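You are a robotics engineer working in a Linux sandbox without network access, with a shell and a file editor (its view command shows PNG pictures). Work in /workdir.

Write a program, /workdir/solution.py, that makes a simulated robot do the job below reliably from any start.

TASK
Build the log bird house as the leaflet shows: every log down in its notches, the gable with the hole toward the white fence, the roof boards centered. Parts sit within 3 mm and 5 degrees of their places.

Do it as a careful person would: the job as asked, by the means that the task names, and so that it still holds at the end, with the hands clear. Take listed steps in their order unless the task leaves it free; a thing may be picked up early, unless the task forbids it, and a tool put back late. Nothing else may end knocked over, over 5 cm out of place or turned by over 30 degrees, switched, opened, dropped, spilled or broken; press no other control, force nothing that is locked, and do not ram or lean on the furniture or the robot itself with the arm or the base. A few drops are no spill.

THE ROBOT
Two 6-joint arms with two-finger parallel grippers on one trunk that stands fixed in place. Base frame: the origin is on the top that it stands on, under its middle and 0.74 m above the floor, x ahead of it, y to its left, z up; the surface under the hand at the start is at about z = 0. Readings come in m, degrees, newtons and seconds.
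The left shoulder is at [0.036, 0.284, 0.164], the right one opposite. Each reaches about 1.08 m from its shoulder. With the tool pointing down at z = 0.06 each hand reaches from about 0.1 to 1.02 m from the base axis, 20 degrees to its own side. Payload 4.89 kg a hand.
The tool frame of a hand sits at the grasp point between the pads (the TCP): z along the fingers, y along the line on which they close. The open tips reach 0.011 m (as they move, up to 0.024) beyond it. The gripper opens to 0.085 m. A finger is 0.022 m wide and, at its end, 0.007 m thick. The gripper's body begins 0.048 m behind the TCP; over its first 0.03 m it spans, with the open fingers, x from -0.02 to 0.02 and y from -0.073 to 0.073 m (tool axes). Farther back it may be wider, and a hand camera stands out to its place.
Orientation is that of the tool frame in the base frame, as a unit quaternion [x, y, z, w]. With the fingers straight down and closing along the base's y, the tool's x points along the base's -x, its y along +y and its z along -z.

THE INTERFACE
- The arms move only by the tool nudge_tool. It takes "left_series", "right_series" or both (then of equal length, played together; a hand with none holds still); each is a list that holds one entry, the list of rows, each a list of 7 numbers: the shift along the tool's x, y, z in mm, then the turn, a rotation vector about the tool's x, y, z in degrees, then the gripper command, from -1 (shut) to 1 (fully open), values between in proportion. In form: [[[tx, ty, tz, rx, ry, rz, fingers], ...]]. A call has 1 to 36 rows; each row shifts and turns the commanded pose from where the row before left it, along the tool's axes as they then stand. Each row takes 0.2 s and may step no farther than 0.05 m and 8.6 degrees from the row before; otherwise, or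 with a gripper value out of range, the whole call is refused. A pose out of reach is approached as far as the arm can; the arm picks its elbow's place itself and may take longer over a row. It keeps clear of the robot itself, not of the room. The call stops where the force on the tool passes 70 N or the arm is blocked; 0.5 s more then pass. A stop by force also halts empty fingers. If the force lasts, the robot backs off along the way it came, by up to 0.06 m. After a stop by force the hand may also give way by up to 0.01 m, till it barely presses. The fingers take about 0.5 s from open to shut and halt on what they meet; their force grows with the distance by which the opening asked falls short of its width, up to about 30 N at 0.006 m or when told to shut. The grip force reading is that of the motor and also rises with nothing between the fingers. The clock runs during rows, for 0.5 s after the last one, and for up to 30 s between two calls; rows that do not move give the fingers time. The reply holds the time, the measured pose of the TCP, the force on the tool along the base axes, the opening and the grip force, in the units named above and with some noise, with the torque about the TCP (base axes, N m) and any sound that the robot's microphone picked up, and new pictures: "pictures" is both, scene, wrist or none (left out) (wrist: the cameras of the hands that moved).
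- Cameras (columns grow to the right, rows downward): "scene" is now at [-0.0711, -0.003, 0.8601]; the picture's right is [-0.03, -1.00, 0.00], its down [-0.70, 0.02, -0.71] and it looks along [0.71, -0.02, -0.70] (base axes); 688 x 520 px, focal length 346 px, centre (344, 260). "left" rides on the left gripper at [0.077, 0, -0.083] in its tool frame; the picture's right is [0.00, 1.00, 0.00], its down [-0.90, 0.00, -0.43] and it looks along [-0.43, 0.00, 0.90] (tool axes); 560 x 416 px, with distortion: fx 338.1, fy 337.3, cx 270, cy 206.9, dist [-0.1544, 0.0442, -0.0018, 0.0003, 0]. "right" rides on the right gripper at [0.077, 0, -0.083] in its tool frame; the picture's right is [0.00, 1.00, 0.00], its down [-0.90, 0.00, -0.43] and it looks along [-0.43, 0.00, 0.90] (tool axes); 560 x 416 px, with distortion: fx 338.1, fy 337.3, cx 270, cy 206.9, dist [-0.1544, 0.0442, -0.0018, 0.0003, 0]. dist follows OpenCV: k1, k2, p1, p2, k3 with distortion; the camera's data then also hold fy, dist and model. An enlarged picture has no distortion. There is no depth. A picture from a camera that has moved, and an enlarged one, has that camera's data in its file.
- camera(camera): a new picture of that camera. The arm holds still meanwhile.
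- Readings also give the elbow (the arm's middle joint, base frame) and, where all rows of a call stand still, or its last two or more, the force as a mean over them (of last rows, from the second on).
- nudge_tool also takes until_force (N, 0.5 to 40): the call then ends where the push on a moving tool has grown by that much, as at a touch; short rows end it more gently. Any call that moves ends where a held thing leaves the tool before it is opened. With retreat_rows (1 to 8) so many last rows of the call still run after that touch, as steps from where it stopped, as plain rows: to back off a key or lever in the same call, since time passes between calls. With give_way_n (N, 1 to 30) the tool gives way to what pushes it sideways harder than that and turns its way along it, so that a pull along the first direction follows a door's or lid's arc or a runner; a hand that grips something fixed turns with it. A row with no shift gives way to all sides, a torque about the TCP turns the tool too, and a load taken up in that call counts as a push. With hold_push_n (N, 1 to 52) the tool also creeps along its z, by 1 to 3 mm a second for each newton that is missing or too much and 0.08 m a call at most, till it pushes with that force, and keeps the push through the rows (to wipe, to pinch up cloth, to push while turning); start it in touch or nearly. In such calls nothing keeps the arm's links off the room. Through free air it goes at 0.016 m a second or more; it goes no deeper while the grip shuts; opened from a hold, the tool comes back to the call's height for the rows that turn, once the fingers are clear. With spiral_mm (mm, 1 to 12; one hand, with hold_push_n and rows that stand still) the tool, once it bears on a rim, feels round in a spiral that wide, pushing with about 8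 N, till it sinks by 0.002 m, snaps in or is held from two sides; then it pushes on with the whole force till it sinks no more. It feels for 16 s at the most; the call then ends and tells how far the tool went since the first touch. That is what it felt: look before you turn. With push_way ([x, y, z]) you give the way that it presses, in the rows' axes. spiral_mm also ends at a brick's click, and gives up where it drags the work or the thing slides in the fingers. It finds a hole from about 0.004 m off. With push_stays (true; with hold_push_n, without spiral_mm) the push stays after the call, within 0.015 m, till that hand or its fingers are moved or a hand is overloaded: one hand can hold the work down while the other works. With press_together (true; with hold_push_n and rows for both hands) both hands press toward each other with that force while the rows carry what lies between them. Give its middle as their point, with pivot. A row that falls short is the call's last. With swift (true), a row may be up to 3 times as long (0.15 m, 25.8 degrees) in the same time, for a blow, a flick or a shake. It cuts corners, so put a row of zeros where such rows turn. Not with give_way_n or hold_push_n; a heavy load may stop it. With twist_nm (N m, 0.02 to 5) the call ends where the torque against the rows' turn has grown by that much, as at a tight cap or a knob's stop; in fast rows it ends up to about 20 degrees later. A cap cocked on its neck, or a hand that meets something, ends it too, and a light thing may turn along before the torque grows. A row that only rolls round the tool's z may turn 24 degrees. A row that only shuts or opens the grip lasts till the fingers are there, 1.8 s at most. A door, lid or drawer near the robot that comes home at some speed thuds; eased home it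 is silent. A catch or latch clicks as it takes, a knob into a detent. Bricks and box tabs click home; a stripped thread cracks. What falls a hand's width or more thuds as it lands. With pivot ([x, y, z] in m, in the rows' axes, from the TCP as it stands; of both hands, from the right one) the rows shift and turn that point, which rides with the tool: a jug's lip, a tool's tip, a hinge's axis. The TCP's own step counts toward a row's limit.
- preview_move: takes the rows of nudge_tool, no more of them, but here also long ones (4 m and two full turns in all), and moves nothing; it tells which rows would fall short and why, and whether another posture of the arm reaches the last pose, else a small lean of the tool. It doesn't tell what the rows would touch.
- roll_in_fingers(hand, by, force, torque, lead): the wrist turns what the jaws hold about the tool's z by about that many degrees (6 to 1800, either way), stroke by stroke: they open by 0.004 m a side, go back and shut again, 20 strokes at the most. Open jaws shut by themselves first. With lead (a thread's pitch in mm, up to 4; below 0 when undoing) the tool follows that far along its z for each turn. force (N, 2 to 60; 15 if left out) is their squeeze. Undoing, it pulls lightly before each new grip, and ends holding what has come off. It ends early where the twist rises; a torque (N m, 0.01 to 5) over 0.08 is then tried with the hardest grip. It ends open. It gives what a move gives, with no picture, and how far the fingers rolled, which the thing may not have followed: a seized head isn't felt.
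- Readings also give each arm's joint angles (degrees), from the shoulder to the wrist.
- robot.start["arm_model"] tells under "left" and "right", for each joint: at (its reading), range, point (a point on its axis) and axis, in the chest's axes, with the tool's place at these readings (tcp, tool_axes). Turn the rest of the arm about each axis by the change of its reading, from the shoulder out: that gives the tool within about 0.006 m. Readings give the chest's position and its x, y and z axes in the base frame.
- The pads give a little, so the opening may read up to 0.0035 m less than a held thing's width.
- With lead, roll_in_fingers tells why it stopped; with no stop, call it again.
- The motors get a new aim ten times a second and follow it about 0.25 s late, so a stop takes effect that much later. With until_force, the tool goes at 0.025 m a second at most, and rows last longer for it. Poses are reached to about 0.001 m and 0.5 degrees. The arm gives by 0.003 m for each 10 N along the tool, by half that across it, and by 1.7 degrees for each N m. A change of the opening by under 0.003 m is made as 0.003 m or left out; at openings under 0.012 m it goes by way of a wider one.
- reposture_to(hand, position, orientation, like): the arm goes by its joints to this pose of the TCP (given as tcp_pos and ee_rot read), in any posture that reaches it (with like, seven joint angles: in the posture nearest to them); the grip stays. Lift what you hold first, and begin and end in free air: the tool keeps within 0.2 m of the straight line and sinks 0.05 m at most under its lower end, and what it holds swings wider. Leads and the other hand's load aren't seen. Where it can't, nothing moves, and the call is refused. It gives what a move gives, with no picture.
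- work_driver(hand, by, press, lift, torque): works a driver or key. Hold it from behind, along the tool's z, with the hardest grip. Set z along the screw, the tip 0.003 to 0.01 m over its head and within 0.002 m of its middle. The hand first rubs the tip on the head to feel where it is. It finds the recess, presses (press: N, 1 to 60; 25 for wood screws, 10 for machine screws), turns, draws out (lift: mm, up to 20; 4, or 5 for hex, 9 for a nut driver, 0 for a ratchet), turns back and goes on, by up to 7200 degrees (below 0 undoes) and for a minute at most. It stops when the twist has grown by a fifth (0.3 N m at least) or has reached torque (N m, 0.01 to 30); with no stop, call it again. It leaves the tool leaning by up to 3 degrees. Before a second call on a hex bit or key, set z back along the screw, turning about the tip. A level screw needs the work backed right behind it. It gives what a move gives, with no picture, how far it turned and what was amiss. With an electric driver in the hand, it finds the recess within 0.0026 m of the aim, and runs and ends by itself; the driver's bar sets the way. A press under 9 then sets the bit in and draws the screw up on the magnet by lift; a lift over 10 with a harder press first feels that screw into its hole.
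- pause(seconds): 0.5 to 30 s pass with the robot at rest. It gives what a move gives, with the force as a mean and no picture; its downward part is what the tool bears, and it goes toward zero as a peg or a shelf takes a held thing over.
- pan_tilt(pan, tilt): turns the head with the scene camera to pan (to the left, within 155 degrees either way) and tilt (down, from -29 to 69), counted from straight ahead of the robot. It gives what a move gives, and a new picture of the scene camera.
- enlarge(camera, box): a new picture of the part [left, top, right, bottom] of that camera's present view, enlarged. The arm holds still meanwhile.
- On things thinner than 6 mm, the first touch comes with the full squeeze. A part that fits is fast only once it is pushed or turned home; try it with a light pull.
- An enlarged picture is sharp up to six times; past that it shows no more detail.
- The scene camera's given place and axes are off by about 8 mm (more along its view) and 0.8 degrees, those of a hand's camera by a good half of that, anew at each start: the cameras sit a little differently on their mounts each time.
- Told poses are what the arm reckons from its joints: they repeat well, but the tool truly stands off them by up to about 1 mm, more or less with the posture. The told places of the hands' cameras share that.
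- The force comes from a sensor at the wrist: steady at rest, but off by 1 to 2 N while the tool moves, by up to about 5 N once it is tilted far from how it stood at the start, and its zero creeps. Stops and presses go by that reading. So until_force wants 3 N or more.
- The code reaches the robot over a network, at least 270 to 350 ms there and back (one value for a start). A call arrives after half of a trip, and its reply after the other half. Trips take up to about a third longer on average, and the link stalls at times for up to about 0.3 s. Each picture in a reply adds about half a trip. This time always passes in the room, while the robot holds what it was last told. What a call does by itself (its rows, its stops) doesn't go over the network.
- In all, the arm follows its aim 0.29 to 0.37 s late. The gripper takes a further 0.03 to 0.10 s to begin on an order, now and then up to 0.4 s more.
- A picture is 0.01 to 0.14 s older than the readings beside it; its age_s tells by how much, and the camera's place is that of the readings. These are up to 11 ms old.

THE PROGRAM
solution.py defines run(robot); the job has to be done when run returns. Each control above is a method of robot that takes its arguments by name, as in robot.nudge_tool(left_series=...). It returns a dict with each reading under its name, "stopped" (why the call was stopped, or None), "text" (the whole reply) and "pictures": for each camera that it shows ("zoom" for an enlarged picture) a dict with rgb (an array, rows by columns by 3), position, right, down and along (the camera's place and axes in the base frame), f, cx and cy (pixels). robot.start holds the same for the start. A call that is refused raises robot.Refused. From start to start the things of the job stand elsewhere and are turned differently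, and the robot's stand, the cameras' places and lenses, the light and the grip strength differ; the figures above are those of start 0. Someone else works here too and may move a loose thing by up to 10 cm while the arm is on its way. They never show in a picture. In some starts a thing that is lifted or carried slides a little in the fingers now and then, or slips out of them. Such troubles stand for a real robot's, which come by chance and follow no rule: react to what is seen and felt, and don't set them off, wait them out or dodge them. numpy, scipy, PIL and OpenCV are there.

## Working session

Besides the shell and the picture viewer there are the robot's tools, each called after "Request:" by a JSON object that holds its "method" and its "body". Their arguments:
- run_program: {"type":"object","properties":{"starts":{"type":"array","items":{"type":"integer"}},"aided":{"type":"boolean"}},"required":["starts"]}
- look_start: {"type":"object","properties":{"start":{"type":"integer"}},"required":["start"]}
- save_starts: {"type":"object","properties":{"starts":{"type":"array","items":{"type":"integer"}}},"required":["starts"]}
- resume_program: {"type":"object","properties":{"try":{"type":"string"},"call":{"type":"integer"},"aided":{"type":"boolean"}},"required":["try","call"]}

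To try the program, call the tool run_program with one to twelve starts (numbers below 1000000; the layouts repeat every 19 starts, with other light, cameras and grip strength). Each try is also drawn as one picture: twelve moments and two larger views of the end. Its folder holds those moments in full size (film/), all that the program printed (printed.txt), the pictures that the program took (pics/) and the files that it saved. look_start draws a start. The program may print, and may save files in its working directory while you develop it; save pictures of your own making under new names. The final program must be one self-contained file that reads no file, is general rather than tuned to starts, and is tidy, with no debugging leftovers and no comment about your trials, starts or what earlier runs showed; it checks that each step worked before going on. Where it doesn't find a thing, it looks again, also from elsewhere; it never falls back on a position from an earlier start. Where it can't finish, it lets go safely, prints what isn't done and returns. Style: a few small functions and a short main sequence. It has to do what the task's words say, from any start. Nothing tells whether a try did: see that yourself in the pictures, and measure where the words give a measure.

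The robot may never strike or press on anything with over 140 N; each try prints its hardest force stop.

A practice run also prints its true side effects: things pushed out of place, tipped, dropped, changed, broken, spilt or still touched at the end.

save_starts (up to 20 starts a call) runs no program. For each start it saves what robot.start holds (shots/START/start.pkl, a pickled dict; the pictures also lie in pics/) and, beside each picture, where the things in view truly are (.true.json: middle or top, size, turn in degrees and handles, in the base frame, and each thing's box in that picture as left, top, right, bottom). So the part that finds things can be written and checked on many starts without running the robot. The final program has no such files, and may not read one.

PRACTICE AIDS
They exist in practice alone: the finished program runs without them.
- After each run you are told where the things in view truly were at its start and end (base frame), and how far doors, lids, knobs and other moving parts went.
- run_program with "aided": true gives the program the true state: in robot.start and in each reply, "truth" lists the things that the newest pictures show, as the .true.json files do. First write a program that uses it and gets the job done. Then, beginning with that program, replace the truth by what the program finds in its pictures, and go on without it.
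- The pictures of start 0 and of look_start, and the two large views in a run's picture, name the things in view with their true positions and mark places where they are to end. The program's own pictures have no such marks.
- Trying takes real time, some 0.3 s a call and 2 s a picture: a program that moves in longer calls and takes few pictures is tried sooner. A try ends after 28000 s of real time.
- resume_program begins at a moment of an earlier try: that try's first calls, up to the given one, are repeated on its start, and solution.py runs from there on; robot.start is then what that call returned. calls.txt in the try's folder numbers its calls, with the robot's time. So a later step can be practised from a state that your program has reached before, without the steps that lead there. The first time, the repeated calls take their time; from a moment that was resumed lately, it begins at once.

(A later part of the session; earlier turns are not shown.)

```bash
cd /workdir && cat src/a_geometry.py src/b_vision.py
```

```text
"""Builds the log bird house.

The hand cameras find the parts by fitting their shapes to the edges in the pictures. A box model of the
room keeps arms and hands clear and decides which hand takes a part and how. Lengths are in metres.
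"""
import collections
import copy
import functools
import itertools

import cv2
import numpy as np
from scipy.ndimage import maximum_filter, minimum_filter
from scipy.optimize import least_squares
from scipy.sparse.csgraph import shortest_path
from scipy.spatial import ConvexHull
from scipy.spatial.transform import Rotation

MM = 0.001
DEG = np.pi / 180
STEP_UNITS = np.repeat([MM, DEG], 3)


class Trouble(Exception):
    """A step that didn't work."""


# ---------------------------------------------------------------- poses (4 x 4 matrices)

def shift(x=0.0, y=0.0, z=0.0):
    pose = np.eye(4)
    pose[:3, 3] = x, y, z
    return pose


def twist(v):
    """The pose of a shift v[:3] and a rotation vector v[3:]."""
    pose = shift(*v[:3])
    pose[:3, :3] = cv2.Rodrigues(np.array(v[3:], float))[0]
    return pose


def untwist(pose):
    return np.r_[pose[:3, 3], Rotation.from_matrix(pose[:3, :3]).as_rotvec()]


def turn(axis, degrees):
    return twist(np.eye(6)[3 + 'xyz'.index(axis)] * degrees * DEG)


def inv(pose):
    return np.linalg.inv(pose)


def apply(pose, points):
    return points @ pose[:3, :3].T + pose[:3, 3]


def apply_each(poses, points):
    return points @ poses[:, :3, :3].transpose(0, 2, 1) + poses[:, None, :3, 3]


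def moved(frame, bodies):
    """Bodies are pairs of a shape and its pose."""
    return [(shape, frame @ pose) for shape, pose in bodies]


def unit(v):
    return v / np.linalg.norm(v, axis=-1, keepdims=True)


def level(pose):
    """The nearest pose that stands upright on the table."""
    return shift(*pose[:2, 3]) @ turn('z', np.arctan2(pose[1, 0], pose[0, 0]) / DEG)


def between(a, b, step):
    """Poses on the straight way from a to b, about a step apart."""
    v = untwist(inv(a) @ b)
    count = 1 + int((np.linalg.norm(v[:3]) + 0.3 * np.linalg.norm(v[3:])) / step)
    return [a @ twist(v * (k + 1) / count) for k in range(count)]


def gap(a, b):
    """Distance and angle (degrees) between two poses."""
    cosine = ((a[:3, :3] * b[:3, :3]).sum() - 1) / 2
    return np.linalg.norm(a[:3, 3] - b[:3, 3]), np.arccos(min(1, max(-1, cosine))) / DEG


# ---------------------------------------------------------------- shapes

def block(x, y, z):
    """The corners of a box, from its ranges in mm."""
    return np.array(list(itertools.product(x, y, z))) * MM


def slab(outline):
    """The corners of an (x, z) outline in mm that is as thick as a log."""
    return np.array([(x, y, z) for x, z in outline for y in (-10, 10)]) * MM


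class Shape:
    """A union of convex solids, with points along its edges and with boxes around it."""

    def __init__(self, solids, step=2.5 * MM, one_box=True):
        self.solids, self.step = solids, step
        groups = [np.concatenate(solids)] if one_box else solids
        self.boxes = [((g.max(0) + g.min(0)) / 2, np.ptp(g, axis=0) / 2) for g in groups]

    def crate(self):
        """The shape of the boxes, with a little to spare."""
        return Shape([middle + (half + 2 * MM) * block(*[(-1000, 1000)] * 3) for middle, half in self.boxes])

    def faces(self):
        faces = [np.unique(ConvexHull(s).equations.round(7), axis=0) for s in self.solids]
        most = max(map(len, faces))
        return np.array([np.r_[f, f[[0] * (most - len(f))]] for f in faces], np.float32)

    def edges(self):
        """Rows of a point, the edge's direction and the normals of the two faces that meet there."""
        edges = np.array([row for solid in self.solids for row in self.edge_points(ConvexHull(solid))])
        for own, other in ((2, 3), (3, 2)):
            normal = edges[:, own]
            beyond = edges[:, 0] + unit(np.cross(np.cross(normal, edges[:, other]), normal)) * 0.2 * MM
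            runs_on = self.holds(beyond - normal * 0.02 * MM) & ~self.holds(beyond + normal * 0.02 * MM)
            edges = edges[~runs_on]
        return edges

    def skin(self):
        """Points on the boxes, about a centimetre apart."""
        points = []
        for middle, half in self.boxes:
            grid = np.array(list(itertools.product(*[np.linspace(-1, 1, 2 + int(h / 0.007)) for h in half])))
            points.append(middle + half * grid[abs(grid).max(1) == 1])
        return np.concatenate(points)

    def edge_points(self, hull):
        for i, neighbours in enumerate(hull.neighbors):
            for j in neighbours[neighbours > i]:
                first, second = hull.equations[[i, j], :3]
                if first @ second < 0.98:
                    a, b = hull.points[np.intersect1d(hull.simplices[i], hull.simplices[j])]
                    count = int(round(np.linalg.norm(b - a) / self.step))
                    for k in range(count):
                        yield a + (b - a) * (k + 0.5) / count, unit(b - a), first, second

    def heights(self, points):
        return np.tensordot(points.astype(np.float32), self.faces[..., :3], (-1, -1)) + self.faces[..., 3]

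    def holds(self, points):
        return (self.heights(points).max(-1) < 0).any(-1)

    def cover(self, points, eye):
        """The share of the way from each point to the eye at which the shape ends; zero where it isn't in the way."""
        near, far = self.heights(points) + 0.05 * MM, self.heights(eye)
        share = near / (near - far + 1e-12)
        enter = np.where(near > 0, np.where(far < 0, share, 2), 0).max(-1)
        leave = np.where(far > 0, np.where(near < 0, share, -1), 1).min(-1)
        return (leave * (enter < leave)).max(-1)


def edges_of(bodies):
    return np.concatenate([shape.edges @ pose[:3, :3].T + np.outer([1, 0, 0, 0], pose[:3, 3]) for shape, pose in bodies])


def log_shape(length, notch, bottom=-11):
    """An eight-sided log along x, with a notch above and below near either end."""
    def piece(*rings):
        return np.array([(x, sy * y, max(sz * z, bottom)) for x, ring in rings for y, z in ring
                         for sy in (-1, 1) for sz in (-1, 1)]) * MM

    full, eased, neck = [(10, 5.9), (5, 10.8)], [(10, 4.9), (5, 9.8)], [(10, 4.8), (9.2, 5.5)]
    inner, outer, end = notch - 10.6, notch + 10.6, length / 2
    solids = [piece((-inner, eased), (1 - inner, full), (inner - 1, full), (inner, eased))]
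    for s in (-1, 1):
        solids.append(piece((s * inner, neck), (s * outer, neck)))
        solids.append(piece((s * outer, eased), (s * (outer + 1), full), (s * (end - 1), full), (s * end, eased)))
    return Shape(solids)


def gable_shape():
    """A gable along x; the origin is in the middle of its base."""
    def roof(x):
        return x, EAVE[1] + (EAVE[0] - x) * np.tan(PITCH * DEG)

    half = [[(84, 0), (84, 18.9), (78.3, 18.9), EAVE, (EAVE[0], 0)],
            [(EAVE[0], 0), EAVE, roof(55.6), (55.6, 0)],
            [(55.6, 5.4), roof(55.6), roof(34.4), (34.4, 5.4)],
            [(34.4, 0), roof(34.4), roof(11.6), (10.6, 60.5), (10.6, 0)]]
    middle = slab([(-10.6, 0), (10.6, 0), (10.6, RIDGE_SEAT), (-10.6, RIDGE_SEAT)])
    return Shape([middle] + [slab([(s * x, z) for x, z in outline]) for outline in half for s in (-1, 1)], one_box=False)


def fence_shape():
    posts = [block((125.5, 130.5), (y - 2.5, y + 2.5), (22, 38)) for y in range(-75, 76, 25)]
    return Shape([block((125, 131), (-80, 80), (38, 43))] + posts)


EAVE, PITCH, RIDGE_SEAT = (73.9, 12.9), 38.0, 52.5
SHORT, LONG, GABLE = log_shape(150, 45), log_shape(180, 60), gable_shape()
BOARD = Shape([block((-90, 90), (-19, 19), (-4.5, 4.5))])

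# The floor's origin is under the middle of the house, and its x points to the fence.
FLOOR = [(Shape([block((-100, 135), (-90, 90), (0, 22))]), shift()), (fence_shape(), shift())]
FLOOR += [(log_shape(180, 60, bottom=0), shift(0, y * MM, 22 * MM)) for y in (-45, 45)]

# A stand's origin is under the middle of its card's lower edge, and the card leans toward its x.
STAND = [(Shape([block((0, 3), (-208, 208), (0, 306))], 8 * MM), shift(z=3 * MM) @ turn('y', 30)),
         (Shape([block((0, 195), (-208, 208), (0, 3))], 8 * MM), shift())]

# The porch rail's origin is under its inner edge; a post stands on it.
RAIL_TOP = [(Shape([block((400, 950), (-162, 0), (89, 90))], 10 * MM), shift())]
RAIL = [(Shape([block((-500, 1500), (-162, 0), (0, 90)), block((950, 1150), (-162, -20), (90, 1000))], one_box=False), shift())]
TABLE = [(Shape([block((-500, 1500), (-1500, 1500), (-500, 0))]), shift())]


# ---------------------------------------------------------------- pictures

FAINT = 0.05
TONES = np.array([[0.25, 0.25, 0.25], [1, 0, -1], [-0.7, 1.4, -0.7]], np.float32).T


class View:
    """A picture with its camera; screens are the (shape, pose) of what stands before the lens."""

    def __init__(self, picture, mount=np.eye(4), offset=np.zeros(3)):
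        self.told = shift(*(picture['position'] + offset))
        axes = np.column_stack([picture['right'], picture['down'], picture['along']])
        self.told[:3, :3] = Rotation.from_matrix(axes).as_matrix()
        self.pose = self.told @ mount
        self.focal = np.array([picture['f'], picture.get('fy', picture['f'])])
        self.centre = np.array([picture['cx'], picture['cy']])
        self.dist = picture.get('dist', np.zeros(5))
        self.rgb = cv2.GaussianBlur(picture['rgb'].astype(np.float32), (0, 0), 0.7)
        self.screens = []

    def project(self, points):
        local = apply(inv(self.pose), points)
        x, y = np.moveaxis(local[..., :2] / np.maximum(local[..., 2:], MM), -1, 0).clip(-1.5, 1.5)
        k1, k2, p1, p2 = self.dist[:4]
        r2 = x * x + y * y
        grow = 1 + k1 * r2 + k2 * r2 * r2
        bent = np.stack([x * grow + 2 * p1 * x * y + p2 * (r2 + 2 * x * x),
                         y * grow + p1 * (r2 + 2 * y * y) + 2 * p2 * x * y], -1)
        return bent * self.focal + self.centre

    def cells(self, points):
        """The rows and columns of the pixels that show the points."""
        columns, rows = np.moveaxis(self.project(points).round().astype(int).clip(0, np.array(self.rgb.shape[1::-1]) - 1), -1, 0)
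        return rows, columns

    def colours(self, pixels):
        return cv2.remap(self.rgb, pixels.astype(np.float32), None, cv2.INTER_LINEAR, borderMode=cv2.BORDER_REPLICATE)

    def shows(self, points, others=()):
        """Which points lie in the picture and behind nothing."""
        pixels = self.project(points)
        seen = ((pixels > 3) & (pixels < np.array(self.rgb.shape[1::-1]) - 4)).all(-1)
        for shape, pose in self.screens + list(others):
            back = inv(pose)
            seen[seen] = shape.cover(apply(back, points[seen]), apply(back, self.pose[:3, 3])) <= 0
        return seen


class Outline:
    """The outline that bodies (shape, pose within the frame) have in a view, and the contrast across it."""

    def __init__(self, view, bodies, frame, others, reach):
        self.view, self.reach = view, reach
        placed = moved(frame, bodies)
        edges = edges_of(placed)
        facing = np.einsum('nij,nj->ni', edges[:, 2:], unit(view.pose[:3, 3] - edges[:, 0]))
        edges = edges[(facing.min(1) < 0) & (facing.max(1) > 0)]
        outward = unit(edges[:, 2] + edges[:, 3])
        seen = view.shows(edges[:, 0], placed + list(others))
        points, along, outward = edges[seen, 0], edges[seen, 1], outward[seen]
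        self.points = apply(inv(frame), points)
        self.pixels = view.project(points)
        normals = unit((view.project(points + along * MM) - self.pixels)[:, ::-1] * (1, -1) + 1e-9)
        self.normals = normals * np.sign(((view.project(points + outward * MM) - self.pixels) * normals).sum(1, keepdims=True))
        self.slopes = np.stack([self.offsets(frame @ twist(step)) for step in np.eye(6) * 1e-4], 1) / 1e-4
        self.contrast = self.measure() if len(points) else np.zeros((0, 4 * reach + 1))

    def offsets(self, frame):
        """How far the outline moves outward, in pixels, with the bodies at another frame."""
        return ((self.view.project(apply(frame, self.points)) - self.pixels) * self.normals).sum(1)

    def measure(self):
        steps = np.arange(-2 * self.reach - 1, 2 * self.reach + 2) / 2
        rgb = self.view.colours(self.pixels[:, None] + self.normals[:, None] * steps[:, None])
        tones = (rgb[:, 2:] - rgb[:, :-2]) @ TONES
        level = cv2.blur(rgb.mean(-1), (13, 1))[:, 1:-1]
        return np.linalg.norm(tones, axis=-1) / (level + 25)

    def nearest_edges(self, within):
        """For each point the offset to the clearest edge nearby, and how clear that is (0 to 1)."""
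        c, rows = self.contrast, np.arange(len(self.contrast))
        steps = np.arange(1 - 2 * self.reach, 2 * self.reach) / 2
        peaks = c[:, 1:-1] * (c[:, 1:-1] >= c[:, :-2]) * (c[:, 1:-1] > c[:, 2:])
        best = (peaks * np.exp(-(steps / within) ** 2) * (abs(steps) <= 1.5 * within)).argmax(1)
        a, b, d = (c[rows, best + k] for k in range(3))
        offset = steps[best] + 0.25 * (a - d) / np.minimum(a - 2 * b + d, -1e-9)
        strength = peaks[rows, best] * (abs(steps[best]) <= 1.5 * within)
        return np.where(strength > 0, offset, 0), strength ** 2 / (strength ** 2 + FAINT ** 2)


def scan(outlines, spread):
    """The step, among a grid over the three widest freedoms, that gathers the most contrast."""
    slopes = np.concatenate([o.slopes for o in outlines])
    contrast = np.concatenate([o.contrast for o in outlines]).astype(np.float32)
    keep = slice(None, None, 1 + len(slopes) // 700)
    slopes, contrast = slopes[keep], (contrast / (contrast + 3 * FAINT))[keep]
    travel = np.percentile(abs(slopes), 98, axis=0) * spread
    wide = np.argsort(-travel)[:3]
    halves = np.clip(np.ceil(travel[wide] / 1.5), 1, 9).astype(int)
    steps = np.zeros((np.prod(2 * halves + 1), 6))
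    steps[:, wide] = list(itertools.product(*[np.linspace(-1, 1, 2 * h + 1) for h in halves])) * spread[wide]
    coarse = (travel[wide] / halves).max()
    contrast = cv2.dilate(contrast, np.ones((1, 2 * int(coarse / 1.5) + 1), np.uint8))
    columns = ((steps @ slopes.T) * 2 + contrast.shape[1] / 2).astype(np.int32).clip(0, contrast.shape[1] - 1)
    best = steps[contrast[np.arange(len(slopes)), columns].sum(1).argmax()]
    narrower = spread.copy()
    narrower[wide] *= np.minimum(1, 2 / halves)
    return best, narrower, coarse


class Fit:
    """The frame, within spread (mm and degrees along its own axes) of a guess, that lays bodies on the pictures' edges.

    match is the share of their outline that has an edge under it; doubt is how loosely each freedom is held.
    """

    def __init__(self, views, bodies, guess, spread, others=()):
        spread = np.array(spread) * STEP_UNITS
        self.pose, self.match, self.support, self.doubt, self.outlines = guess, 0.0, -np.inf, spread, []
        left, coarse = spread, np.inf
        while coarse > 1.6:
            outlines = [Outline(v, bodies, self.pose, others, 60 if coarse > 4 else 16) for v in views]
            if sum(len(o.points) for o in outlines) < 20:
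                return
            step, left, coarse = scan(outlines, left)
            self.pose = self.pose @ twist(step)
        for within in (2.5, 1.8, 1.2, 1.2):
            self.outlines = [Outline(v, bodies, self.pose, others, 5) for v in views]
            self.settle(within, untwist(inv(guess) @ self.pose), spread)

    def settle(self, within, strayed, spread):
        slopes = np.concatenate([o.slopes for o in self.outlines])
        offsets, clear = np.concatenate([o.nearest_edges(within) for o in self.outlines], 1)
        step = np.zeros(6)
        for _ in range(4):
            weights = clear / (1 + ((offsets - slopes @ step) / (within / 2)) ** 2)
            normal = slopes.T @ (slopes * weights[:, None]) / 2 + np.diag(spread ** -2.0)
            step = np.linalg.solve(normal, slopes.T @ (weights * offsets) / 2 - strayed / spread ** 2)
        self.pose = self.pose @ twist(step)
        self.covariance = inv(normal)
        self.doubt = np.sqrt(np.diag(self.covariance))
        self.hits = clear * (abs(offsets - slopes @ step) < 1)
        self.match = self.hits.sum() / max(len(offsets), 20)
        self.support = (self.hits - 0.5).sum()


def calibrate(views, frame):
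    """How the camera truly sits on its mount, and the floor's frame, from views of the floor."""
    usual = np.r_[(4.5, 4.5, 4.5, 0.45, 0.45, 0.45) * STEP_UNITS, (50, 50, 0.7, 0.2, 0.2, 10) * STEP_UNITS]
    x = np.zeros(12)

    def misses(x):
        floor = frame @ twist(x[6:])
        return np.r_[x / usual, np.ravel([weigh @ untwist(inv(told @ twist(x[:6]) @ seen) @ floor) for told, seen, weigh in sightings])]

    for spread in (20, 8, 4):
        sightings = []
        for view in views:
            view.pose = view.told @ twist(x[:6])
            fit = Fit([view], FLOOR, frame @ twist(x[6:]), spread * np.array([1, 1, 0.6, 0.06, 0.06, 0.15]))
            if fit.match > 0.45:
                noise = 4 * fit.covariance + np.diag(((0.5, 0.5, 0.5, 0.15, 0.15, 0.1) * STEP_UNITS) ** 2)
                sightings.append((view.told, inv(view.pose) @ fit.pose, inv(np.linalg.cholesky(noise))))
        x = least_squares(misses, x, loss='soft_l1', x_scale=usual).x
        print('calibration', len(sightings), abs(misses(x)[12:]).reshape(-1, 6).max(1), x / np.tile(STEP_UNITS, 2))  #D
    if (abs(misses(x)[12:]).reshape(-1, 6).max(1) < 3).sum() < max(4, len(views) - 1):
        raise Trouble('the views of the floor do not agree')
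    return twist(x[:6]), level(frame @ twist(x[6:]))
```

```bash
cd /workdir && cat src/c_robot.py src/d_arm.py src/e_plan.py
```

```text
# ---------------------------------------------------------------- the robot's build

SIDES = {'left': 1, 'right': -1}
WIDE_OPEN = 0.085
DOWN = np.diag([-1.0, 1.0, -1.0, 1.0])
LENS = shift(0.077, 0, -0.083) @ turn('y', -25.5) @ turn('z', 90)
WRIST, UPPER_ARM, FOREARM = 0.242, 0.425, 0.392
UP = np.array([0.0, 0.0, 1.0])
PLENTY = 0.03

PALM = Shape([block((-20, 20), (-73, 73), (-90, -48)), block((-55, -30), (-18, 18), (-127, -88)),
              block((35, 102), (-18, 18), (-125, -78))], one_box=False)


def pointing(x, y, z, yaw=0, tilt=0, lean=0):
    """A tool's pose; with no tilt or lean its fingers point straight down."""
    return shift(x, y, z) @ turn('z', yaw) @ turn('y', tilt) @ turn('x', lean) @ DOWN


def fingertip(width):
    """How far the tips reach beyond the tool's origin."""
    return np.sqrt(0.057 ** 2 - (width / 2 - 0.0055) ** 2) - 0.0327


@functools.lru_cache(None)
def fingers(millimetres):
    half, tip = millimetres / 2, fingertip(millimetres * MM) / MM
    pads = [block((-11, 11), (s * half, s * (half + 8)), (tip - 38, tip)) for s in (-1, 1)]
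    knuckles = [block((-17, 17), (s * half, s * (half + 33)), (-48, tip - 34)) for s in (-1, 1)]
    return Shape(pads + knuckles, one_box=False)


@functools.lru_cache(None)
def finger_screen(millimetres):
    """A little more than what the fingers hide from a camera."""
    half, tip = millimetres / 2, fingertip(millimetres * MM) / MM
    pads = [np.r_[block((-13, 13), (s * (half - 1.5), s * (half + 11)), (tip + 2,)),
                  block((-16, 16), (s * (half - 1.5), s * (half + 19)), (tip - 40,))] for s in (-1, 1)]
    knuckles = [np.r_[block((-17, 17), (s * (half - 1.5), s * (half + 27)), (tip - 35,)),
                      block((-22, 22), (s * 4, s * 73), (-52, -90))] for s in (-1, 1)]
    return Shape(pads + knuckles)


def arm_axes(side, place, way):
    """The arm's base and wrist, and its directions ahead, inward and along the wrist, for a tool's place and z."""
    s = SIDES[side]
    base, wrist = np.array([0.06, 0.42 * s, 0.164]), place - WRIST * way
    x, y, _ = (wrist - base).T
    heading = np.arctan2(y, x) + s * np.arcsin(np.minimum(0.134 / np.hypot(x, y), 1))
    ahead = np.column_stack([np.cos(heading), np.sin(heading), 0 * x])
    leftward = np.cross(UP, ahead)
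    return base, wrist, ahead, -s * leftward, unit(np.cross(way, leftward))


def rolls(side, poses):
    """The angle of the last joint."""
    x, z = poses[:, :3, 0], poses[:, :3, 2]
    along = arm_axes(side, poses[:, :3, 3], z)[4]
    return np.arctan2((x * np.cross(z, along)).sum(1), -(x * along).sum(1))


def links(side, poses):
    """The arm's links as capsules (from, to, radius) for tool poses, and how far within easy reach these are."""
    z = poses[:, :3, 2]
    base, wrist, ahead, inward, along = arm_axes(side, poses[:, :3, 3], z)
    hinge = wrist - 0.1 * along
    out, up = ((hinge - base) * ahead).sum(1), hinge[:, 2] - base[2]
    span = np.hypot(out, up)
    lean = np.arctan2(out, up) - np.arccos(np.minimum((UPPER_ARM ** 2 + span ** 2 - FOREARM ** 2) / (2 * UPPER_ARM * span), 1))
    upper = ahead * np.sin(lean)[:, None] + UP * np.cos(lean)[:, None]
    shoulder = base + 0.138 * inward
    elbow = base + 0.007 * inward + UPPER_ARM * upper
    below = 0.03 * (ahead * np.cos(lean)[:, None] - UP * np.sin(lean)[:, None])
    corners = [shoulder + below + way * 0.036 * inward for way in (-1, 1)]
    capsules = [(corner, corner + 0.44 * upper, 0.032) for corner in corners]
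    capsules += [(shoulder, shoulder + 0.42 * upper, 0.058), (shoulder - 0.1 * inward, shoulder + 0.04 * inward, 0.06),
                 (elbow - 0.025 * inward, elbow + 0.17 * inward, 0.058), (elbow, hinge - 0.127 * inward, 0.038),
                 (hinge - 0.165 * inward, hinge, 0.04), (hinge - 0.035 * along, wrist, 0.04),
                 (wrist - 0.037 * z, wrist + 0.117 * z, 0.04)]
    limits = [span - 0.3, 2 * (0.808 - span), 0.1 * (168 * DEG - abs(rolls(side, poses))),
              0.3 * (0.93 - abs((z * inward).sum(1))), 0.2 * (along[:, 2] + 0.8), 0.2 * ((along * ahead).sum(1) + 0.1)]
    return capsules, np.min(limits, 0)


def blend(side, a, b, shares):
    """Poses on the way from a to b; the last joint turns evenly and so stays in its range."""
    ends = np.array([a, b])
    weights = np.column_stack([1 - shares, shares])
    place, z, roll = weights @ ends[:, :3, 3], unit(weights @ ends[:, :3, 2]), weights @ rolls(side, ends)[:, None]
    along = arm_axes(side, place, z)[4]
    x = np.sin(roll) * np.cross(z, along) - np.cos(roll) * along
    poses = np.tile(np.eye(4), (len(shares), 1, 1))
    poses[:, :3] = np.stack([x, np.cross(z, x), z, place], -1)
    return poses


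# ---------------------------------------------------------------- clearances

def boxes_of(bodies):
    """Obstacles are rounded boxes: the way into their frame, their half sizes and their rounding."""
    return [(inv(pose @ shift(*middle)), half, 0.0) for shape, pose in bodies for middle, half in shape.boxes]


def capsule_box(a, b, radius):
    pose = shift(*(a + b) / 2)
    pose[:3, :3] = np.linalg.svd((b - a)[None])[2].T
    return inv(pose), np.array([np.linalg.norm(b - a) / 2, 0, 0]), radius


def hand_boxes(pose, width):
    return boxes_of([(PALM, pose), (fingers(round(width / MM)), pose)])


def arm_boxes(side, pose, width):
    return [capsule_box(a[0], b[0], radius) for a, b, radius in links(side, pose[None])[0]] + hand_boxes(pose, width)


def clearance(clouds, boxes, plenty=PLENTY + 0.01):
    """For each cloud of points its least distance from the boxes, up to a distance that is plenty."""
    least = np.full(len(clouds), plenty, float)
    if not boxes:
        return least
    backs, halves, radii = (np.array(column, np.float32) for column in zip(*boxes))

    def distances(points, k):
        beyond = abs(backs[k, :3, :3] @ points + backs[k, :3, 3:]) - halves[k, :, None]
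        return np.sqrt((np.maximum(beyond, 0) ** 2).sum(1)) + np.minimum(beyond.max(1), 0) - radii[k, None]

    clouds = clouds.astype(np.float32).transpose(0, 2, 1)
    middles = clouds.mean(2)
    sizes = np.sqrt(((clouds - middles[..., None]) ** 2).sum(1).max(1))
    near, cloud = np.nonzero(distances(middles.T, slice(None)) - sizes < plenty)
    for part in (slice(first, first + 500) for first in range(0, len(near), 500)):
        np.minimum.at(least, cloud[part], distances(clouds[cloud[part]], near[part]).min(1))
    return least


def shape_clearance(shape, poses, boxes):
    return clearance(apply_each(poses, shape.skin), boxes)


def arm_clearance(side, poses, boxes):
    """The room that is left around the arm and the palm, beyond what they need; below zero where out of reach."""
    capsules, room = links(side, poses)
    room = np.minimum(room, PLENTY)
    for a, b, radius in capsules:
        left = room > -0.02
        shares = np.linspace(0, 1, 2 + int(np.linalg.norm(b[0] - a[0]) / 0.02))[:, None]
        points = a[left, None] + (b - a)[left, None] * shares
        room[left] = np.minimum(room[left], clearance(points, boxes, radius + 0.04) - radius - 0.007)
    left = room > -0.02
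    room[left] = np.minimum(room[left], shape_clearance(PALM, poses[left], boxes) - 0.007)
    return room


# ---------------------------------------------------------------- an arm

class Arm:
    """One arm: its moves, its camera and what it holds (part, at the pose hold within the tool's frame)."""

    def __init__(self, robot, side):
        self.robot, self.side = robot, side
        self.rest = pointing(0.48, 0.28 * SIDES[side], 0.5)
        self.mount, self.offset, self.bias = np.eye(4), np.zeros(3), np.zeros(3)
        self.asked = WIDE_OPEN
        self.part = self.hold = None
        self.read(robot.start)
        self.pose = self.measured

    def read(self, reply):
        self.measured = shift(*(reply[self.side + '_tcp_pos'] + self.bias))
        self.measured[:3, :3] = Rotation.from_quat(reply[self.side + '_ee_rot']).as_matrix()
        self.width = reply[self.side + '_gripper_width']
        if self.width < 0.01:
            self.part = None
        self.force = np.array(reply[self.side + '_contact_force'])  #D

    def nudge(self, steps, **options):
        rows = [[*map(float, step / STEP_UNITS), 2 * self.asked / WIDE_OPEN - 1] for step in steps]
        return self.robot.nudge_tool(**{self.side + '_series': [rows]}, **options)

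    def play(self, poses, **options):
        """Runs through the poses, one to a row. Tells why it stopped short, if it did."""
        for first in range(0, len(poses), 36):
            chain = [self.pose, *poses[first:first + 36]]
            reply = self.nudge([untwist(inv(a) @ b) for a, b in zip(chain, chain[1:])], pictures='none', **options)
            self.read(reply)
            self.pose = chain[-1]
            if reply['stopped']:
                self.pose = self.measured
                return reply['stopped']
        return None

    def rows_to(self, start, goal, pace):
        """Poses from start to goal that begin and end gently."""
        fine = blend(self.side, start, goal, np.linspace(0, 1, 13))
        count = int(np.ceil(12 * max(effort(a, b, pace) for a, b in zip(fine, fine[1:])) + 1.05))
        weights = np.r_[0.3, 0.7, np.ones(count - 3), 0.7, 0.3] if count > 2 else np.ones(count)
        return list(blend(self.side, start, goal, np.cumsum(weights) / weights.sum()))

    def follow(self, *goals, pace=1.0, **options):
        stops = [self.pose, *goals]
        return self.play([pose for a, b in zip(stops, stops[1:]) for pose in self.rows_to(a, b, pace)], **options)

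    def grip(self, opening):
        self.asked = min(opening, WIDE_OPEN)
        self.play([self.pose])

    def look(self):
        """A view from the hand. Its camera's place tells the tool's pose more steadily than the readings do."""
        reply = self.nudge([np.zeros(6)], pictures='wrist')
        view = View(reply['pictures'][self.side], self.mount, self.offset)
        self.pose = view.told @ inv(LENS)
        self.bias = self.pose[:3, 3] - reply[self.side + '_tcp_pos']
        self.read(reply)
        view.screens = [(finger_screen(round(self.width / MM)), self.pose)]
        return view

    def boxes(self, pose):
        load = [(self.part.kind.shape, pose @ self.hold)] if self.part else []
        return arm_boxes(self.side, pose, self.width) + boxes_of(load)

    def room(self, poses, boxes):
        """The room that is left around the arm, its fingers and what they hold."""
        room = arm_clearance(self.side, poses, boxes)
        near = room > -0.02
        tips = shape_clearance(fingers(round(max(self.asked, self.width) / MM)), poses[near], boxes)
        if self.part:
            tips = np.minimum(tips, shape_clearance(self.part.kind.shape, poses[near] @ self.hold, boxes))
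        room[near] = np.minimum(room[near], tips - 3 * MM)
        return room

    def route(self, goal, boxes):
        """The stops on a good way to a goal; where the usual stops don't do, others around both ends are tried."""
        stops, chance = [self.pose, goal, self.rest], np.random.default_rng(0)
        for end in (self.pose, goal):
            stops += [shift(z=rise) @ end for rise in (0.04, 0.1, 0.18)]
            for turned in blend(self.side, shift(z=0.04) @ end, self.rest, np.array([0.15, 0.35, 0.6])):
                stops += [turned, shift(*(turned - end)[:3, 3]) @ end]
        way = self.way_through(np.array(stops), boxes)
        for size in () if way else np.linspace(0.1, 1, 60):
            for end in (self.pose, goal):
                stops.append(shift(*size * chance.normal((0, 0, 0.1), 0.07)) @ end @ twist(np.r_[0, 0, 0, size * chance.normal(0, 0.35, 3)]))
        return way or self.way_through(np.array(stops), boxes)

    def way_through(self, stops, boxes):
        """The way from the first stop to the second that is short and well clear of the boxes; empty if there is none."""
        rooms = self.room(stops, boxes)
        free = (rooms > 0) | (np.arange(len(stops)) < 2)
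        stops, rooms, angles = stops[free], rooms[free], rolls(self.side, stops[free])
        rows = np.array([[effort(a, b, 1) for a in stops] for b in stops]) + abs(angles - angles[:, None]) / (16 * DEG)
        costs, known = 3 + rows, set()
        while len(known) < 500:
            before, way = shortest_path(costs, directed=False, indices=1, return_predecessors=True)[1], [0]
            while before[way[-1]] >= 0:
                way.append(before[way[-1]])
            legs = {(min(leg), max(leg)) for leg in zip(way, way[1:])} - known
            if not legs:
                return list(stops[way[1:]])
            for i, j in legs:
                room = self.room(blend(self.side, stops[i], stops[j], np.linspace(0, 1, 4 + int(2 * rows[i, j]))), boxes)
                passable = room.min() > min(0, rooms[[i, j]].min() - 2 * MM)
                costs[i, j] = costs[j, i] = passable * (3 + rows[i, j] * (1 + 6 * np.mean((1 - room / PLENTY) ** 2)))
            known |= legs
        return []


def effort(a, b, pace):
    """How many rows it takes from one pose to another."""
    distance, angle = gap(a, b)
    return max(distance / (0.045 * pace), angle / 8)


# ---------------------------------------------------------------- parts, their places and the ways to hold them

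TILTS = 0, -8, 8, -16, 16, -25, 25, -35, 35, -45, 45, -55, 55
GRASP = np.dtype([('tool', float, (4, 4)), ('way', float, 3), ('width', int), ('cost', float)])


class Kind:
    """What the parts of one kind share: a shape, the turns that leave it the same, its rests on a table, and grasps.

    A hold is (roll about x, width, height of the line that the tool aims at, how far below it the tips reach,
    offsets along x, cost), in degrees and mm. Each is tried with the tool tilted about its closing line.
    Grasps from which the camera sees the mark count as better. A round part follows fingers that lean,
    and how it is rolled shows only from close by.
    """

    def __init__(self, name, shape, tint, turns, mark, holds, is_round=False):
        self.name, self.shape, self.tint, self.is_round = name, shape, tint, is_round
        self.rolls = (0, 90, 45, 135) if is_round else (0,)
        self.turns = np.array([shift()] + [turn(axis, 180) for axis in turns])
        self.corners = np.concatenate(shape.solids)
        self.spine = np.linspace(-0.95, 0.95, 9)[:, None] * (self.corners[:, 0].max(), 0, 0) + UP * (self.corners[:, 2].min() + 4.5 * MM)
        self.rests = [self.rest(roll) for roll in sorted({hold[0] for hold in holds}, key=abs)]
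        grasps = []
        for roll, width, height, reach, offsets, cost in holds:
            for offset, tilt in itertools.product(offsets, TILTS):
                beyond = (reach - 11 * np.sin(abs(tilt) * DEG)) / np.cos(tilt * DEG)
                tool = shift(offset * MM, 0, height * MM) @ turn('x', roll) @ turn('y', tilt) @ DOWN
                tool = tool @ shift(z=beyond * MM - fingertip(width * MM))
                x, y, z = apply(inv(tool @ LENS), np.array(mark) * MM)
                awkward = (tilt / 25) ** 2 + (offset / 30) ** 2 + max(-tilt / 12, 0) ** 2 + 3 * (abs(y) > 0.55 * z)
                grasps.append((tool, turn('x', roll)[:3, 2], width, cost + awkward))
        grasps = np.rec.array(grasps, GRASP)
        self.grasps = grasps[shape_clearance(PALM, grasps.tool, boxes_of([(shape, shift())])) > 5 * MM]

    def rest(self, roll):
        """The pose in which it lies on the table, rolled by so many degrees."""
        return shift(z=-apply(turn('x', roll), self.corners)[:, 2].min()) @ turn('x', roll)


def log_kind(name, shape, notch):
    offsets = [o for o in (0, -10, 10, -20, 20, -30, 30, -42, 42) if abs(o) < notch - 12] + [-notch - 20, notch + 20]
    holds = [(0, 20, 0, reach, offsets, cost) for reach, cost in ((8.3, 0), (5.3, 1), (2.5, 3))]
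    return Kind(name, shape, 'wood', 'xyz', (10 - notch, 0, 8), holds, is_round=True)


SHORT_LOG, LONG_LOG = log_kind('short log', SHORT, 45), log_kind('long log', LONG, 60)
GABLE_END = Kind('gable', GABLE, 'wood', 'z', (-76, 0, 15),
                 [(0, 20, 30, 10, (0, -12, 12, -24, 24, -36, 36), 0), (90, 60, 30, 5, (0,), 0), (-90, 60, 30, 5, (0,), 0)])
ROOF_BOARD = Kind('roof board', BOARD, 'green', 'xyz', (-90, 0, 4),
                  [(0, 38, 0, 1.5, (0, -10, 10, -20, 20, -30, 30, -45, 45, -60, 60), 0)])
KINDS = SHORT_LOG, LONG_LOG, GABLE_END, ROOF_BOARD


class Part:
    """A loose part. A perched one may lie on other things; hole tells for a gable whether it is the one with the hole."""

    def __init__(self, kind, pose, match, perched=False):
        self.kind, self.pose, self.match, self.perched = kind, pose, match, perched
        self.hole, self.ring, self.penalty, self.tried = None, None, 0, []

    @property
    def body(self):
        return self.kind.shape, self.pose

    @property
    def spine(self):
        return apply(self.pose, self.kind.spine)

    def fits(self, place):
        return self.kind is place.kind and self.hole == place.hole

    def matches(self, other):
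        return other.kind is self.kind and min(np.linalg.norm(self.spine - spine, axis=1).max() for spine in (other.spine, other.spine[::-1])) < 0.03

    def runs_into(self, bodies):
        return clearance(self.spine[None], boxes_of(bodies))[0] < 2 * MM


class Place:
    """Where a part belongs on the floor; the fingers let go of it at release, and it comes down to there with a slant."""

    def __init__(self, name, kind, pose, release=shift(), slant=0.0, hole=None):
        self.name, self.kind, self.pose, self.release, self.slant, self.hole = name, kind, pose, pose @ release, slant, hole

    def above(self, height):
        return self.release @ shift(0, self.slant * min(height, 8 * MM), height)

    def holds(self, pose):
        """Whether a part at a pose on the floor sits in this place."""
        spines = apply_each(pose @ self.kind.turns, self.kind.spine)
        return np.linalg.norm(spines - apply(self.pose, self.kind.spine), axis=2).max(1).min() < 3 * MM


def leaflet_steps():
    """The places, step by step as on the leaflet."""
    steps = []
    for layer in range(3):
        z = (33 + 22 * layer) * MM
        steps.append([Place(f'short log in layer {layer + 1}', SHORT_LOG, shift(x * MM, 0, z) @ turn('z', 90)) for x in (60, -60)])
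        steps.append([Place(f'long log in layer {layer + 1}', LONG_LOG, shift(0, y * MM, z + 11 * MM)) for y in (45, -45)])
    top = shift(z=88 * MM)
    steps.append([Place(name, GABLE_END, top @ shift(x * MM) @ turn('z', 90), hole=x > 0)
                  for name, x in (('gable with the hole', 60), ('plain gable', -60))])
    steps.append([Place('ridge log', LONG_LOG, top @ shift(z=(RIDGE_SEAT + 5.5) * MM))])
    slopes = [top @ turn('z', side) @ shift(0, -EAVE[0] * MM, EAVE[1] * MM) @ turn('x', PITCH) for side in (0, 180)]
    steps.append([Place('lower roof board', ROOF_BOARD, s @ shift(0, 19 * MM, 4.5 * MM), shift(0, 1.2 * MM, 0.3 * MM), 0.5) for s in slopes])
    steps.append([Place('upper roof board', ROOF_BOARD, s @ shift(0, 57 * MM, 4.5 * MM), shift(0, 6.5 * MM, 7.5 * MM)) for s in slopes])
    return steps


STEPS = leaflet_steps()


def cramp(side, frames, grasps, boxes, spare, rise):
    """A cost for how cramped grasps of parts at frames are, with fingers that open by spare and rise; inf where they won't do."""
    tools, ways = frames @ grasps.tool, (frames[..., :3, :3] @ grasps.way[..., None])[..., 0]
    widths = np.broadcast_to(grasps.width, ways.shape[:-1])
    room = np.where(tools[..., 2, 2] < -0.45, PLENTY, -1.0)
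    for width, distance in itertools.product(set(widths.flat), (0, rise / 2, rise)):
        left = (room > 0) & (widths == width)
        poses = tools[left]
        poses[:, :3, 3] += ways[left] * distance
        tips = np.where(links(side, poses)[1] > 0, PLENTY, -1.0)
        tips[tips > 0] = shape_clearance(fingers(width + spare), poses[tips > 0], boxes) - 0.8 * MM
        room[left] = np.minimum(room[left], tips * 8)
        if (tips > 0).any():
            left &= room > 0
            room[left] = np.minimum(room[left], arm_clearance(side, poses[tips > 0], boxes))
    return np.where(room > 0, 2 * (1 - room / 0.015).clip(0) ** 2, np.inf)


def cheapest(costs, further, bound=np.inf):
    """The least sum, if under a bound, of the costs and of further ones that are slow to work out, and its index."""
    order, best = np.argsort(costs), None
    for first in range(0, len(order), 80):
        batch = order[first:first + 80]
        batch = batch[costs[batch] < bound]
        if not len(batch):
            break
        totals = costs[batch] + further(batch)
        if totals.min() < bound:
            bound, best = totals.min(), batch[totals.argmin()]
    return bound, best
```

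```bash
cd /workdir && cat src/f_find.py
```

```text
# ---------------------------------------------------------------- finding things on the table

CELL = 3 * MM
CELLS = np.stack(np.meshgrid(np.arange(0.38, 1.12, CELL), np.arange(-0.85, 0.85, CELL), [0], indexing='ij'), -1)[:, :, 0]


def tints(rgb):
    """How surely colours are those of bare wood and of green paint, from -1 to 1."""
    r, g, b = np.moveaxis(np.log(rgb + 8), -1, 0)
    return {'wood': ((r - b - 0.02) / 0.12).clip(-1, 1), 'green': ((g - (r + b) / 2 - 0.15) / 0.08).clip(-1, 1)}


def table_maps(views, known, height):
    """The tints at a height above the table, seen from above; zero where no view shows it."""
    points = CELLS + UP * height
    known = [(shape.crate, pose) for shape, pose in known]
    maps, count = {'wood': 0, 'green': 0}, 1e-6
    for view in views:
        seen = view.shows(points, known)
        count = count + seen
        for name, tint in tints(view.colours(view.project(points))).items():
            maps[name] = maps[name] + tint * seen
    return {name: (total / count).astype(np.float32) for name, total in maps.items()}


def rectangles(tint, length, width):
    """Poses on the table where a rectangle of that size stands out from a map, the clearest first."""
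    reach = int(np.hypot(length, width) / 2 / CELL) + 4
    around = np.stack(np.meshgrid(*[np.arange(-reach, reach + 1) * CELL] * 2, [0], indexing='ij'), -1)[:, :, 0]
    yaws, scores = np.arange(-90, 90, 4), []
    for yaw in yaws:
        x, y, _ = np.moveaxis(abs(apply(turn('z', -yaw), around)), -1, 0)
        inside = (x < length / 2) & (y < width / 2 - 2 * MM)
        flanks = (x < length / 2) & (abs(y - width / 2 - 6 * MM) < 3.5 * MM)
        scores.append(cv2.filter2D(tint, -1, 0.6 * inside / inside.sum() - 0.4 * flanks / flanks.sum()))
    best, yaw = np.max(scores, 0), yaws[np.argmax(scores, 0)]
    while best.max() > 0.4:
        cell = np.unravel_index(best.argmax(), best.shape)
        pose = shift(*CELLS[cell]) @ turn('z', yaw[cell])
        yield pose
        x, y, _ = np.moveaxis(abs(apply(inv(pose), CELLS)), -1, 0)
        best[(x < 0.6 * length) & (y < 0.7 * width)] = 0


def views_showing(views, pose, count, others=()):
    """The few views that show the most of what lies around a pose, from nearest."""
    points = apply(pose, block((-70, 0, 70), (-10, 10), (25,)))
    worth = [view.shows(points, others).sum() / np.linalg.norm(view.pose[:3, 3] - pose[:3, 3]) for view in views]
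    return [views[i] for i in np.argsort(worth)[::-1][:count] if worth[i] > 0]


def find_floor(views):
    """The floor's frame, as well as cameras that aren't set yet tell it."""
    for middle in itertools.islice(rectangles(table_maps(views, [], 20 * MM)['wood'], 0.235, 0.18), 3):
        near = views_showing(views, middle, 3)
        frames = [middle @ turn('z', yaw) @ shift(-17.5 * MM) for yaw in (0, 180)]
        fits = max(([Fit([view], FLOOR, frame, (20, 20, 8, 1, 1, 4)) for view in near] for frame in frames),
                   key=lambda fits: sum(fit.support for fit in fits))
        best = max(fits, key=lambda fit: fit.support)
        if best.match > 0.5:
            return level(best.pose)
    return None


def find_stand(views, x, yaw):
    """The fit of a leaflet stand that stands about x ahead."""
    guesses = [shift(x, y) @ turn('z', yaw + off) for y in np.arange(-0.24, 0.25, 0.06) for off in (-8, 0, 8)]
    fits = [Fit([view], STAND, guess, (35, 35, 4, 0.5, 0.5, 5)) for guess in guesses for view in views]
    best = sorted(fits, key=lambda fit: -fit.support)[:4]
    return max((Fit(views, STAND, level(fit.pose), (12, 12, 2, 0.3, 0.3, 2)) for fit in best), key=lambda fit: fit.support)


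def find_rail(views):
    fits = [Fit(views, RAIL_TOP, shift(0, y), (0.1, 30, 5, 0.5, 0.3, 0.5)) for y in np.arange(-0.8, -0.5, 0.05)]
    return max(fits, key=lambda fit: fit.support)


def stands_out(fit, tint):
    """Whether a fitted outline has the tint within it, and less of it around."""
    inside, outside = (np.concatenate([tints(o.view.colours(o.pixels[None] + o.normals * step))[tint][0] for o in fit.outlines
                                       if len(o.points)]).mean() for step in (-4, 4))
    return inside > 0.4 and inside - outside > 0.4


def fit_part(views, kind, guess, spread, others):
    """The fit of a part. A round one may be rolled, which the fit's pose leaves out."""
    fits = []
    for roll in kind.rolls:
        fits.append(Fit(views, [(kind.shape, turn('x', roll))], guess, spread, others))
        if fits[-1].match > 0.75:
            break
    return max(fits, key=lambda fit: fit.support)


def identify(views, spot, tint, known):
    """The part that explains a bar at a spot best, and its fit."""
    near, fits = views_showing(views, spot, 3, known), []
    for kind in (kind for kind in KINDS if kind.tint == tint):
        for rest in kind.rests:
            guess, spread = spot @ shift(0, -11 * MM * rest[1, 2]) @ rest, np.abs(rest[:3, :3].T) @ [(22, 0.5), (7, 0.5), (2, 4)]
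            fits.append((fit_part(near, kind, guess, spread.T.ravel(), known), kind, rest))
    fit, kind, rest = max(fits, key=lambda option: option[0].support)
    return Part(kind, level(fit.pose @ inv(rest)) @ rest, fit.match), fit


def find_parts(views, known):
    """The parts that lie loose in the views, apart from the known bodies."""
    found, maps = [], table_maps(views, known, 12 * MM)
    for tint, width in (('wood', 0.022), ('green', 0.038)):
        for spot in itertools.islice(rectangles(maps[tint], 0.16, width), 30):
            part, fit = identify(views, spot, tint, known)
            if fit.match > 0.45 and stands_out(fit, tint):
                found.append((fit.support, part))
    parts = []
    for _, part in sorted(found, key=lambda pair: -pair[0]):
        if not part.runs_into(known + [other.body for other in parts]):
            parts.append(part)
    return parts


def ring_contrast(view, gable):
    """How clearly a view shows the rim of a hole on a gable's face."""
    face = np.sign(apply(inv(gable), view.pose[:3, 3])[1])
    around = np.linspace(0, 2 * np.pi, 24, endpoint=False)
    rings = np.array([[(r * np.cos(a), 10 * face, 27.6 + r * np.sin(a)) for a in around] for r in (9, 15)]) * MM
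    inner, outer = np.log(view.colours(view.project(apply(gable, rings))) + 15)
    return np.median(np.linalg.norm(inner - outer, axis=1))


# ---------------------------------------------------------------- finding a part that has fallen onto other things

def resting_poses(kind, spot, known):
    """Batches of the poses in which a part can come to rest around a spot, on the table or on the known bodies."""
    step, reach, margin = 4 * MM, 40, 25
    offsets, count = np.arange(-reach - margin, reach + margin) * step, 2 * reach
    cells = np.stack(np.meshgrid(spot[0] + offsets, spot[1] + offsets, [0], indexing='ij'), -1)[:, :, 0]
    heights = 1000 * np.max([shape.cover(apply(inv(pose), cells), apply(inv(pose), 1000 * UP)) for shape, pose in known], 0)
    points = kind.shape.edges[:, 0]
    centred = shift(*-points.mean(0))
    points = points[np.unique((points / (8 * MM)).round(), axis=0, return_index=True)[1]]
    pitches, rolls = range(-55, 56, 5), [0] if kind.is_round else range(-48, 49, 12)
    for rest in (shift(*-rest[:3, 3]) @ rest @ centred for rest in kind.rests):
        underside = points[apply(rest, points)[:, 2] < 0]
        tilts = np.array([turn('y', pitch) @ turn('x', roll) @ rest for pitch in pitches for roll in rolls])
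        for turns in (turn('z', yaw) @ tilts for yaw in range(0, 180, 4)):
            lifts = np.zeros((len(turns), count, count), np.float32)
            for lift, under in zip(lifts, apply_each(turns, underside)):
                for (i, j), z in zip((under[:, :2] / step + margin + 0.5).astype(int).tolist(), under[:, 2].tolist()):
                    np.maximum(lift, heights[i:i + count, j:j + count] - z, out=lift)
            lowest = minimum_filter(lifts.reshape(len(pitches), len(rolls), -1), (3, 3, 1)).reshape(lifts.shape)
            k, i, j = np.nonzero(lifts == lowest)
            poses = turns[k]
            poses[:, :3, 3] += cells[i + margin, j + margin] + np.outer(lifts[k, i, j], UP)
            yield rest, poses


def edge_cells(view, points, ends):
    """The direction (one of eight), row and column of short edges in a picture."""
    across, down = np.moveaxis(view.project(ends) - view.project(points), -1, 0)
    return (np.arctan2(down, across) * 8 / np.pi).round().astype(int) % 8, *view.cells(points)


def new_edges(view, known):
    """For each of eight directions, how clearly a picture shows edges that aren't those of the known bodies."""
    down, across = np.gradient(view.rgb @ TONES, axis=(0, 1))
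    contrast = np.array([np.linalg.norm(down * np.cos(a) - across * np.sin(a), axis=-1) for a in np.arange(8) * np.pi / 8])
    contrast = (contrast - np.roll(contrast, 4, 0)).clip(0) / (cv2.blur(view.rgb.mean(-1), (7, 7)) + 25)
    edges, old = edges_of(known), np.zeros(contrast.shape, bool)
    edges = edges[view.shows(edges[:, 0], known)]
    old[edge_cells(view, edges[:, 0], edges[:, 0] + edges[:, 1] * MM)] = True
    contrast[maximum_filter(old, (3, 5, 5), mode='wrap')] = 0
    return maximum_filter(contrast / (contrast + 2 * FAINT), (1, 5, 5))


def stray_guesses(views, kind, spot, known):
    """The resting poses that lay a part's upper edges on the most new edges, the best first."""
    maps, tinted, scored = [new_edges(view, known) for view in views], [tints(view.rgb)[kind.tint] for view in views], []
    for rest, poses in resting_poses(kind, spot, known):
        tint = np.mean([picture[view.cells(apply_each(poses, kind.spine[::2]))] for view, picture in zip(views, tinted)], (0, 2))
        poses, upward = poses[tint > 0.5], kind.shape.edges[:, 2:] @ rest[2, :3]
        rim = kind.shape.edges[(upward.max(1) > 0.1) & (upward.min(1) < 0.1)][::5]
        points, ends = apply_each(poses, rim[:, 0]), apply_each(poses, rim[:, 0] + rim[:, 1] * MM)
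        scored.append((sum(edges[edge_cells(view, points, ends)].mean(1) for view, edges in zip(views, maps)), poses))
    scores, poses = (np.concatenate(column) for column in zip(*scored))
    while scores.max(initial=0) > 0:
        best = poses[scores.argmax()]
        print('      guess %.2f' % (scores.max() / len(views)), untwist(best) / STEP_UNITS)  #D
        yield best
        scores[(np.linalg.norm(poses[:, :3, 3] - best[:3, 3], axis=1) < 0.012) & (abs(poses[:, :3, 0] @ best[:3, 0]) > 0.99)] = 0


def find_stray(views, kind, spot, known):
    """The best fit of a part that lies anyhow around a spot; None if nothing there has its colour."""
    guesses = itertools.islice(stray_guesses(views, kind, spot, known), 12)
    fits = [fit_part(views, kind, guess, (10, 5, 5, 8, 4, 4), known) for guess in guesses]
    print('      fits', [(round(max(fit.support, -999)), round(float(fit.match), 2)) for fit in fits])  #D
    return max(fits, key=lambda fit: fit.support, default=None)
```

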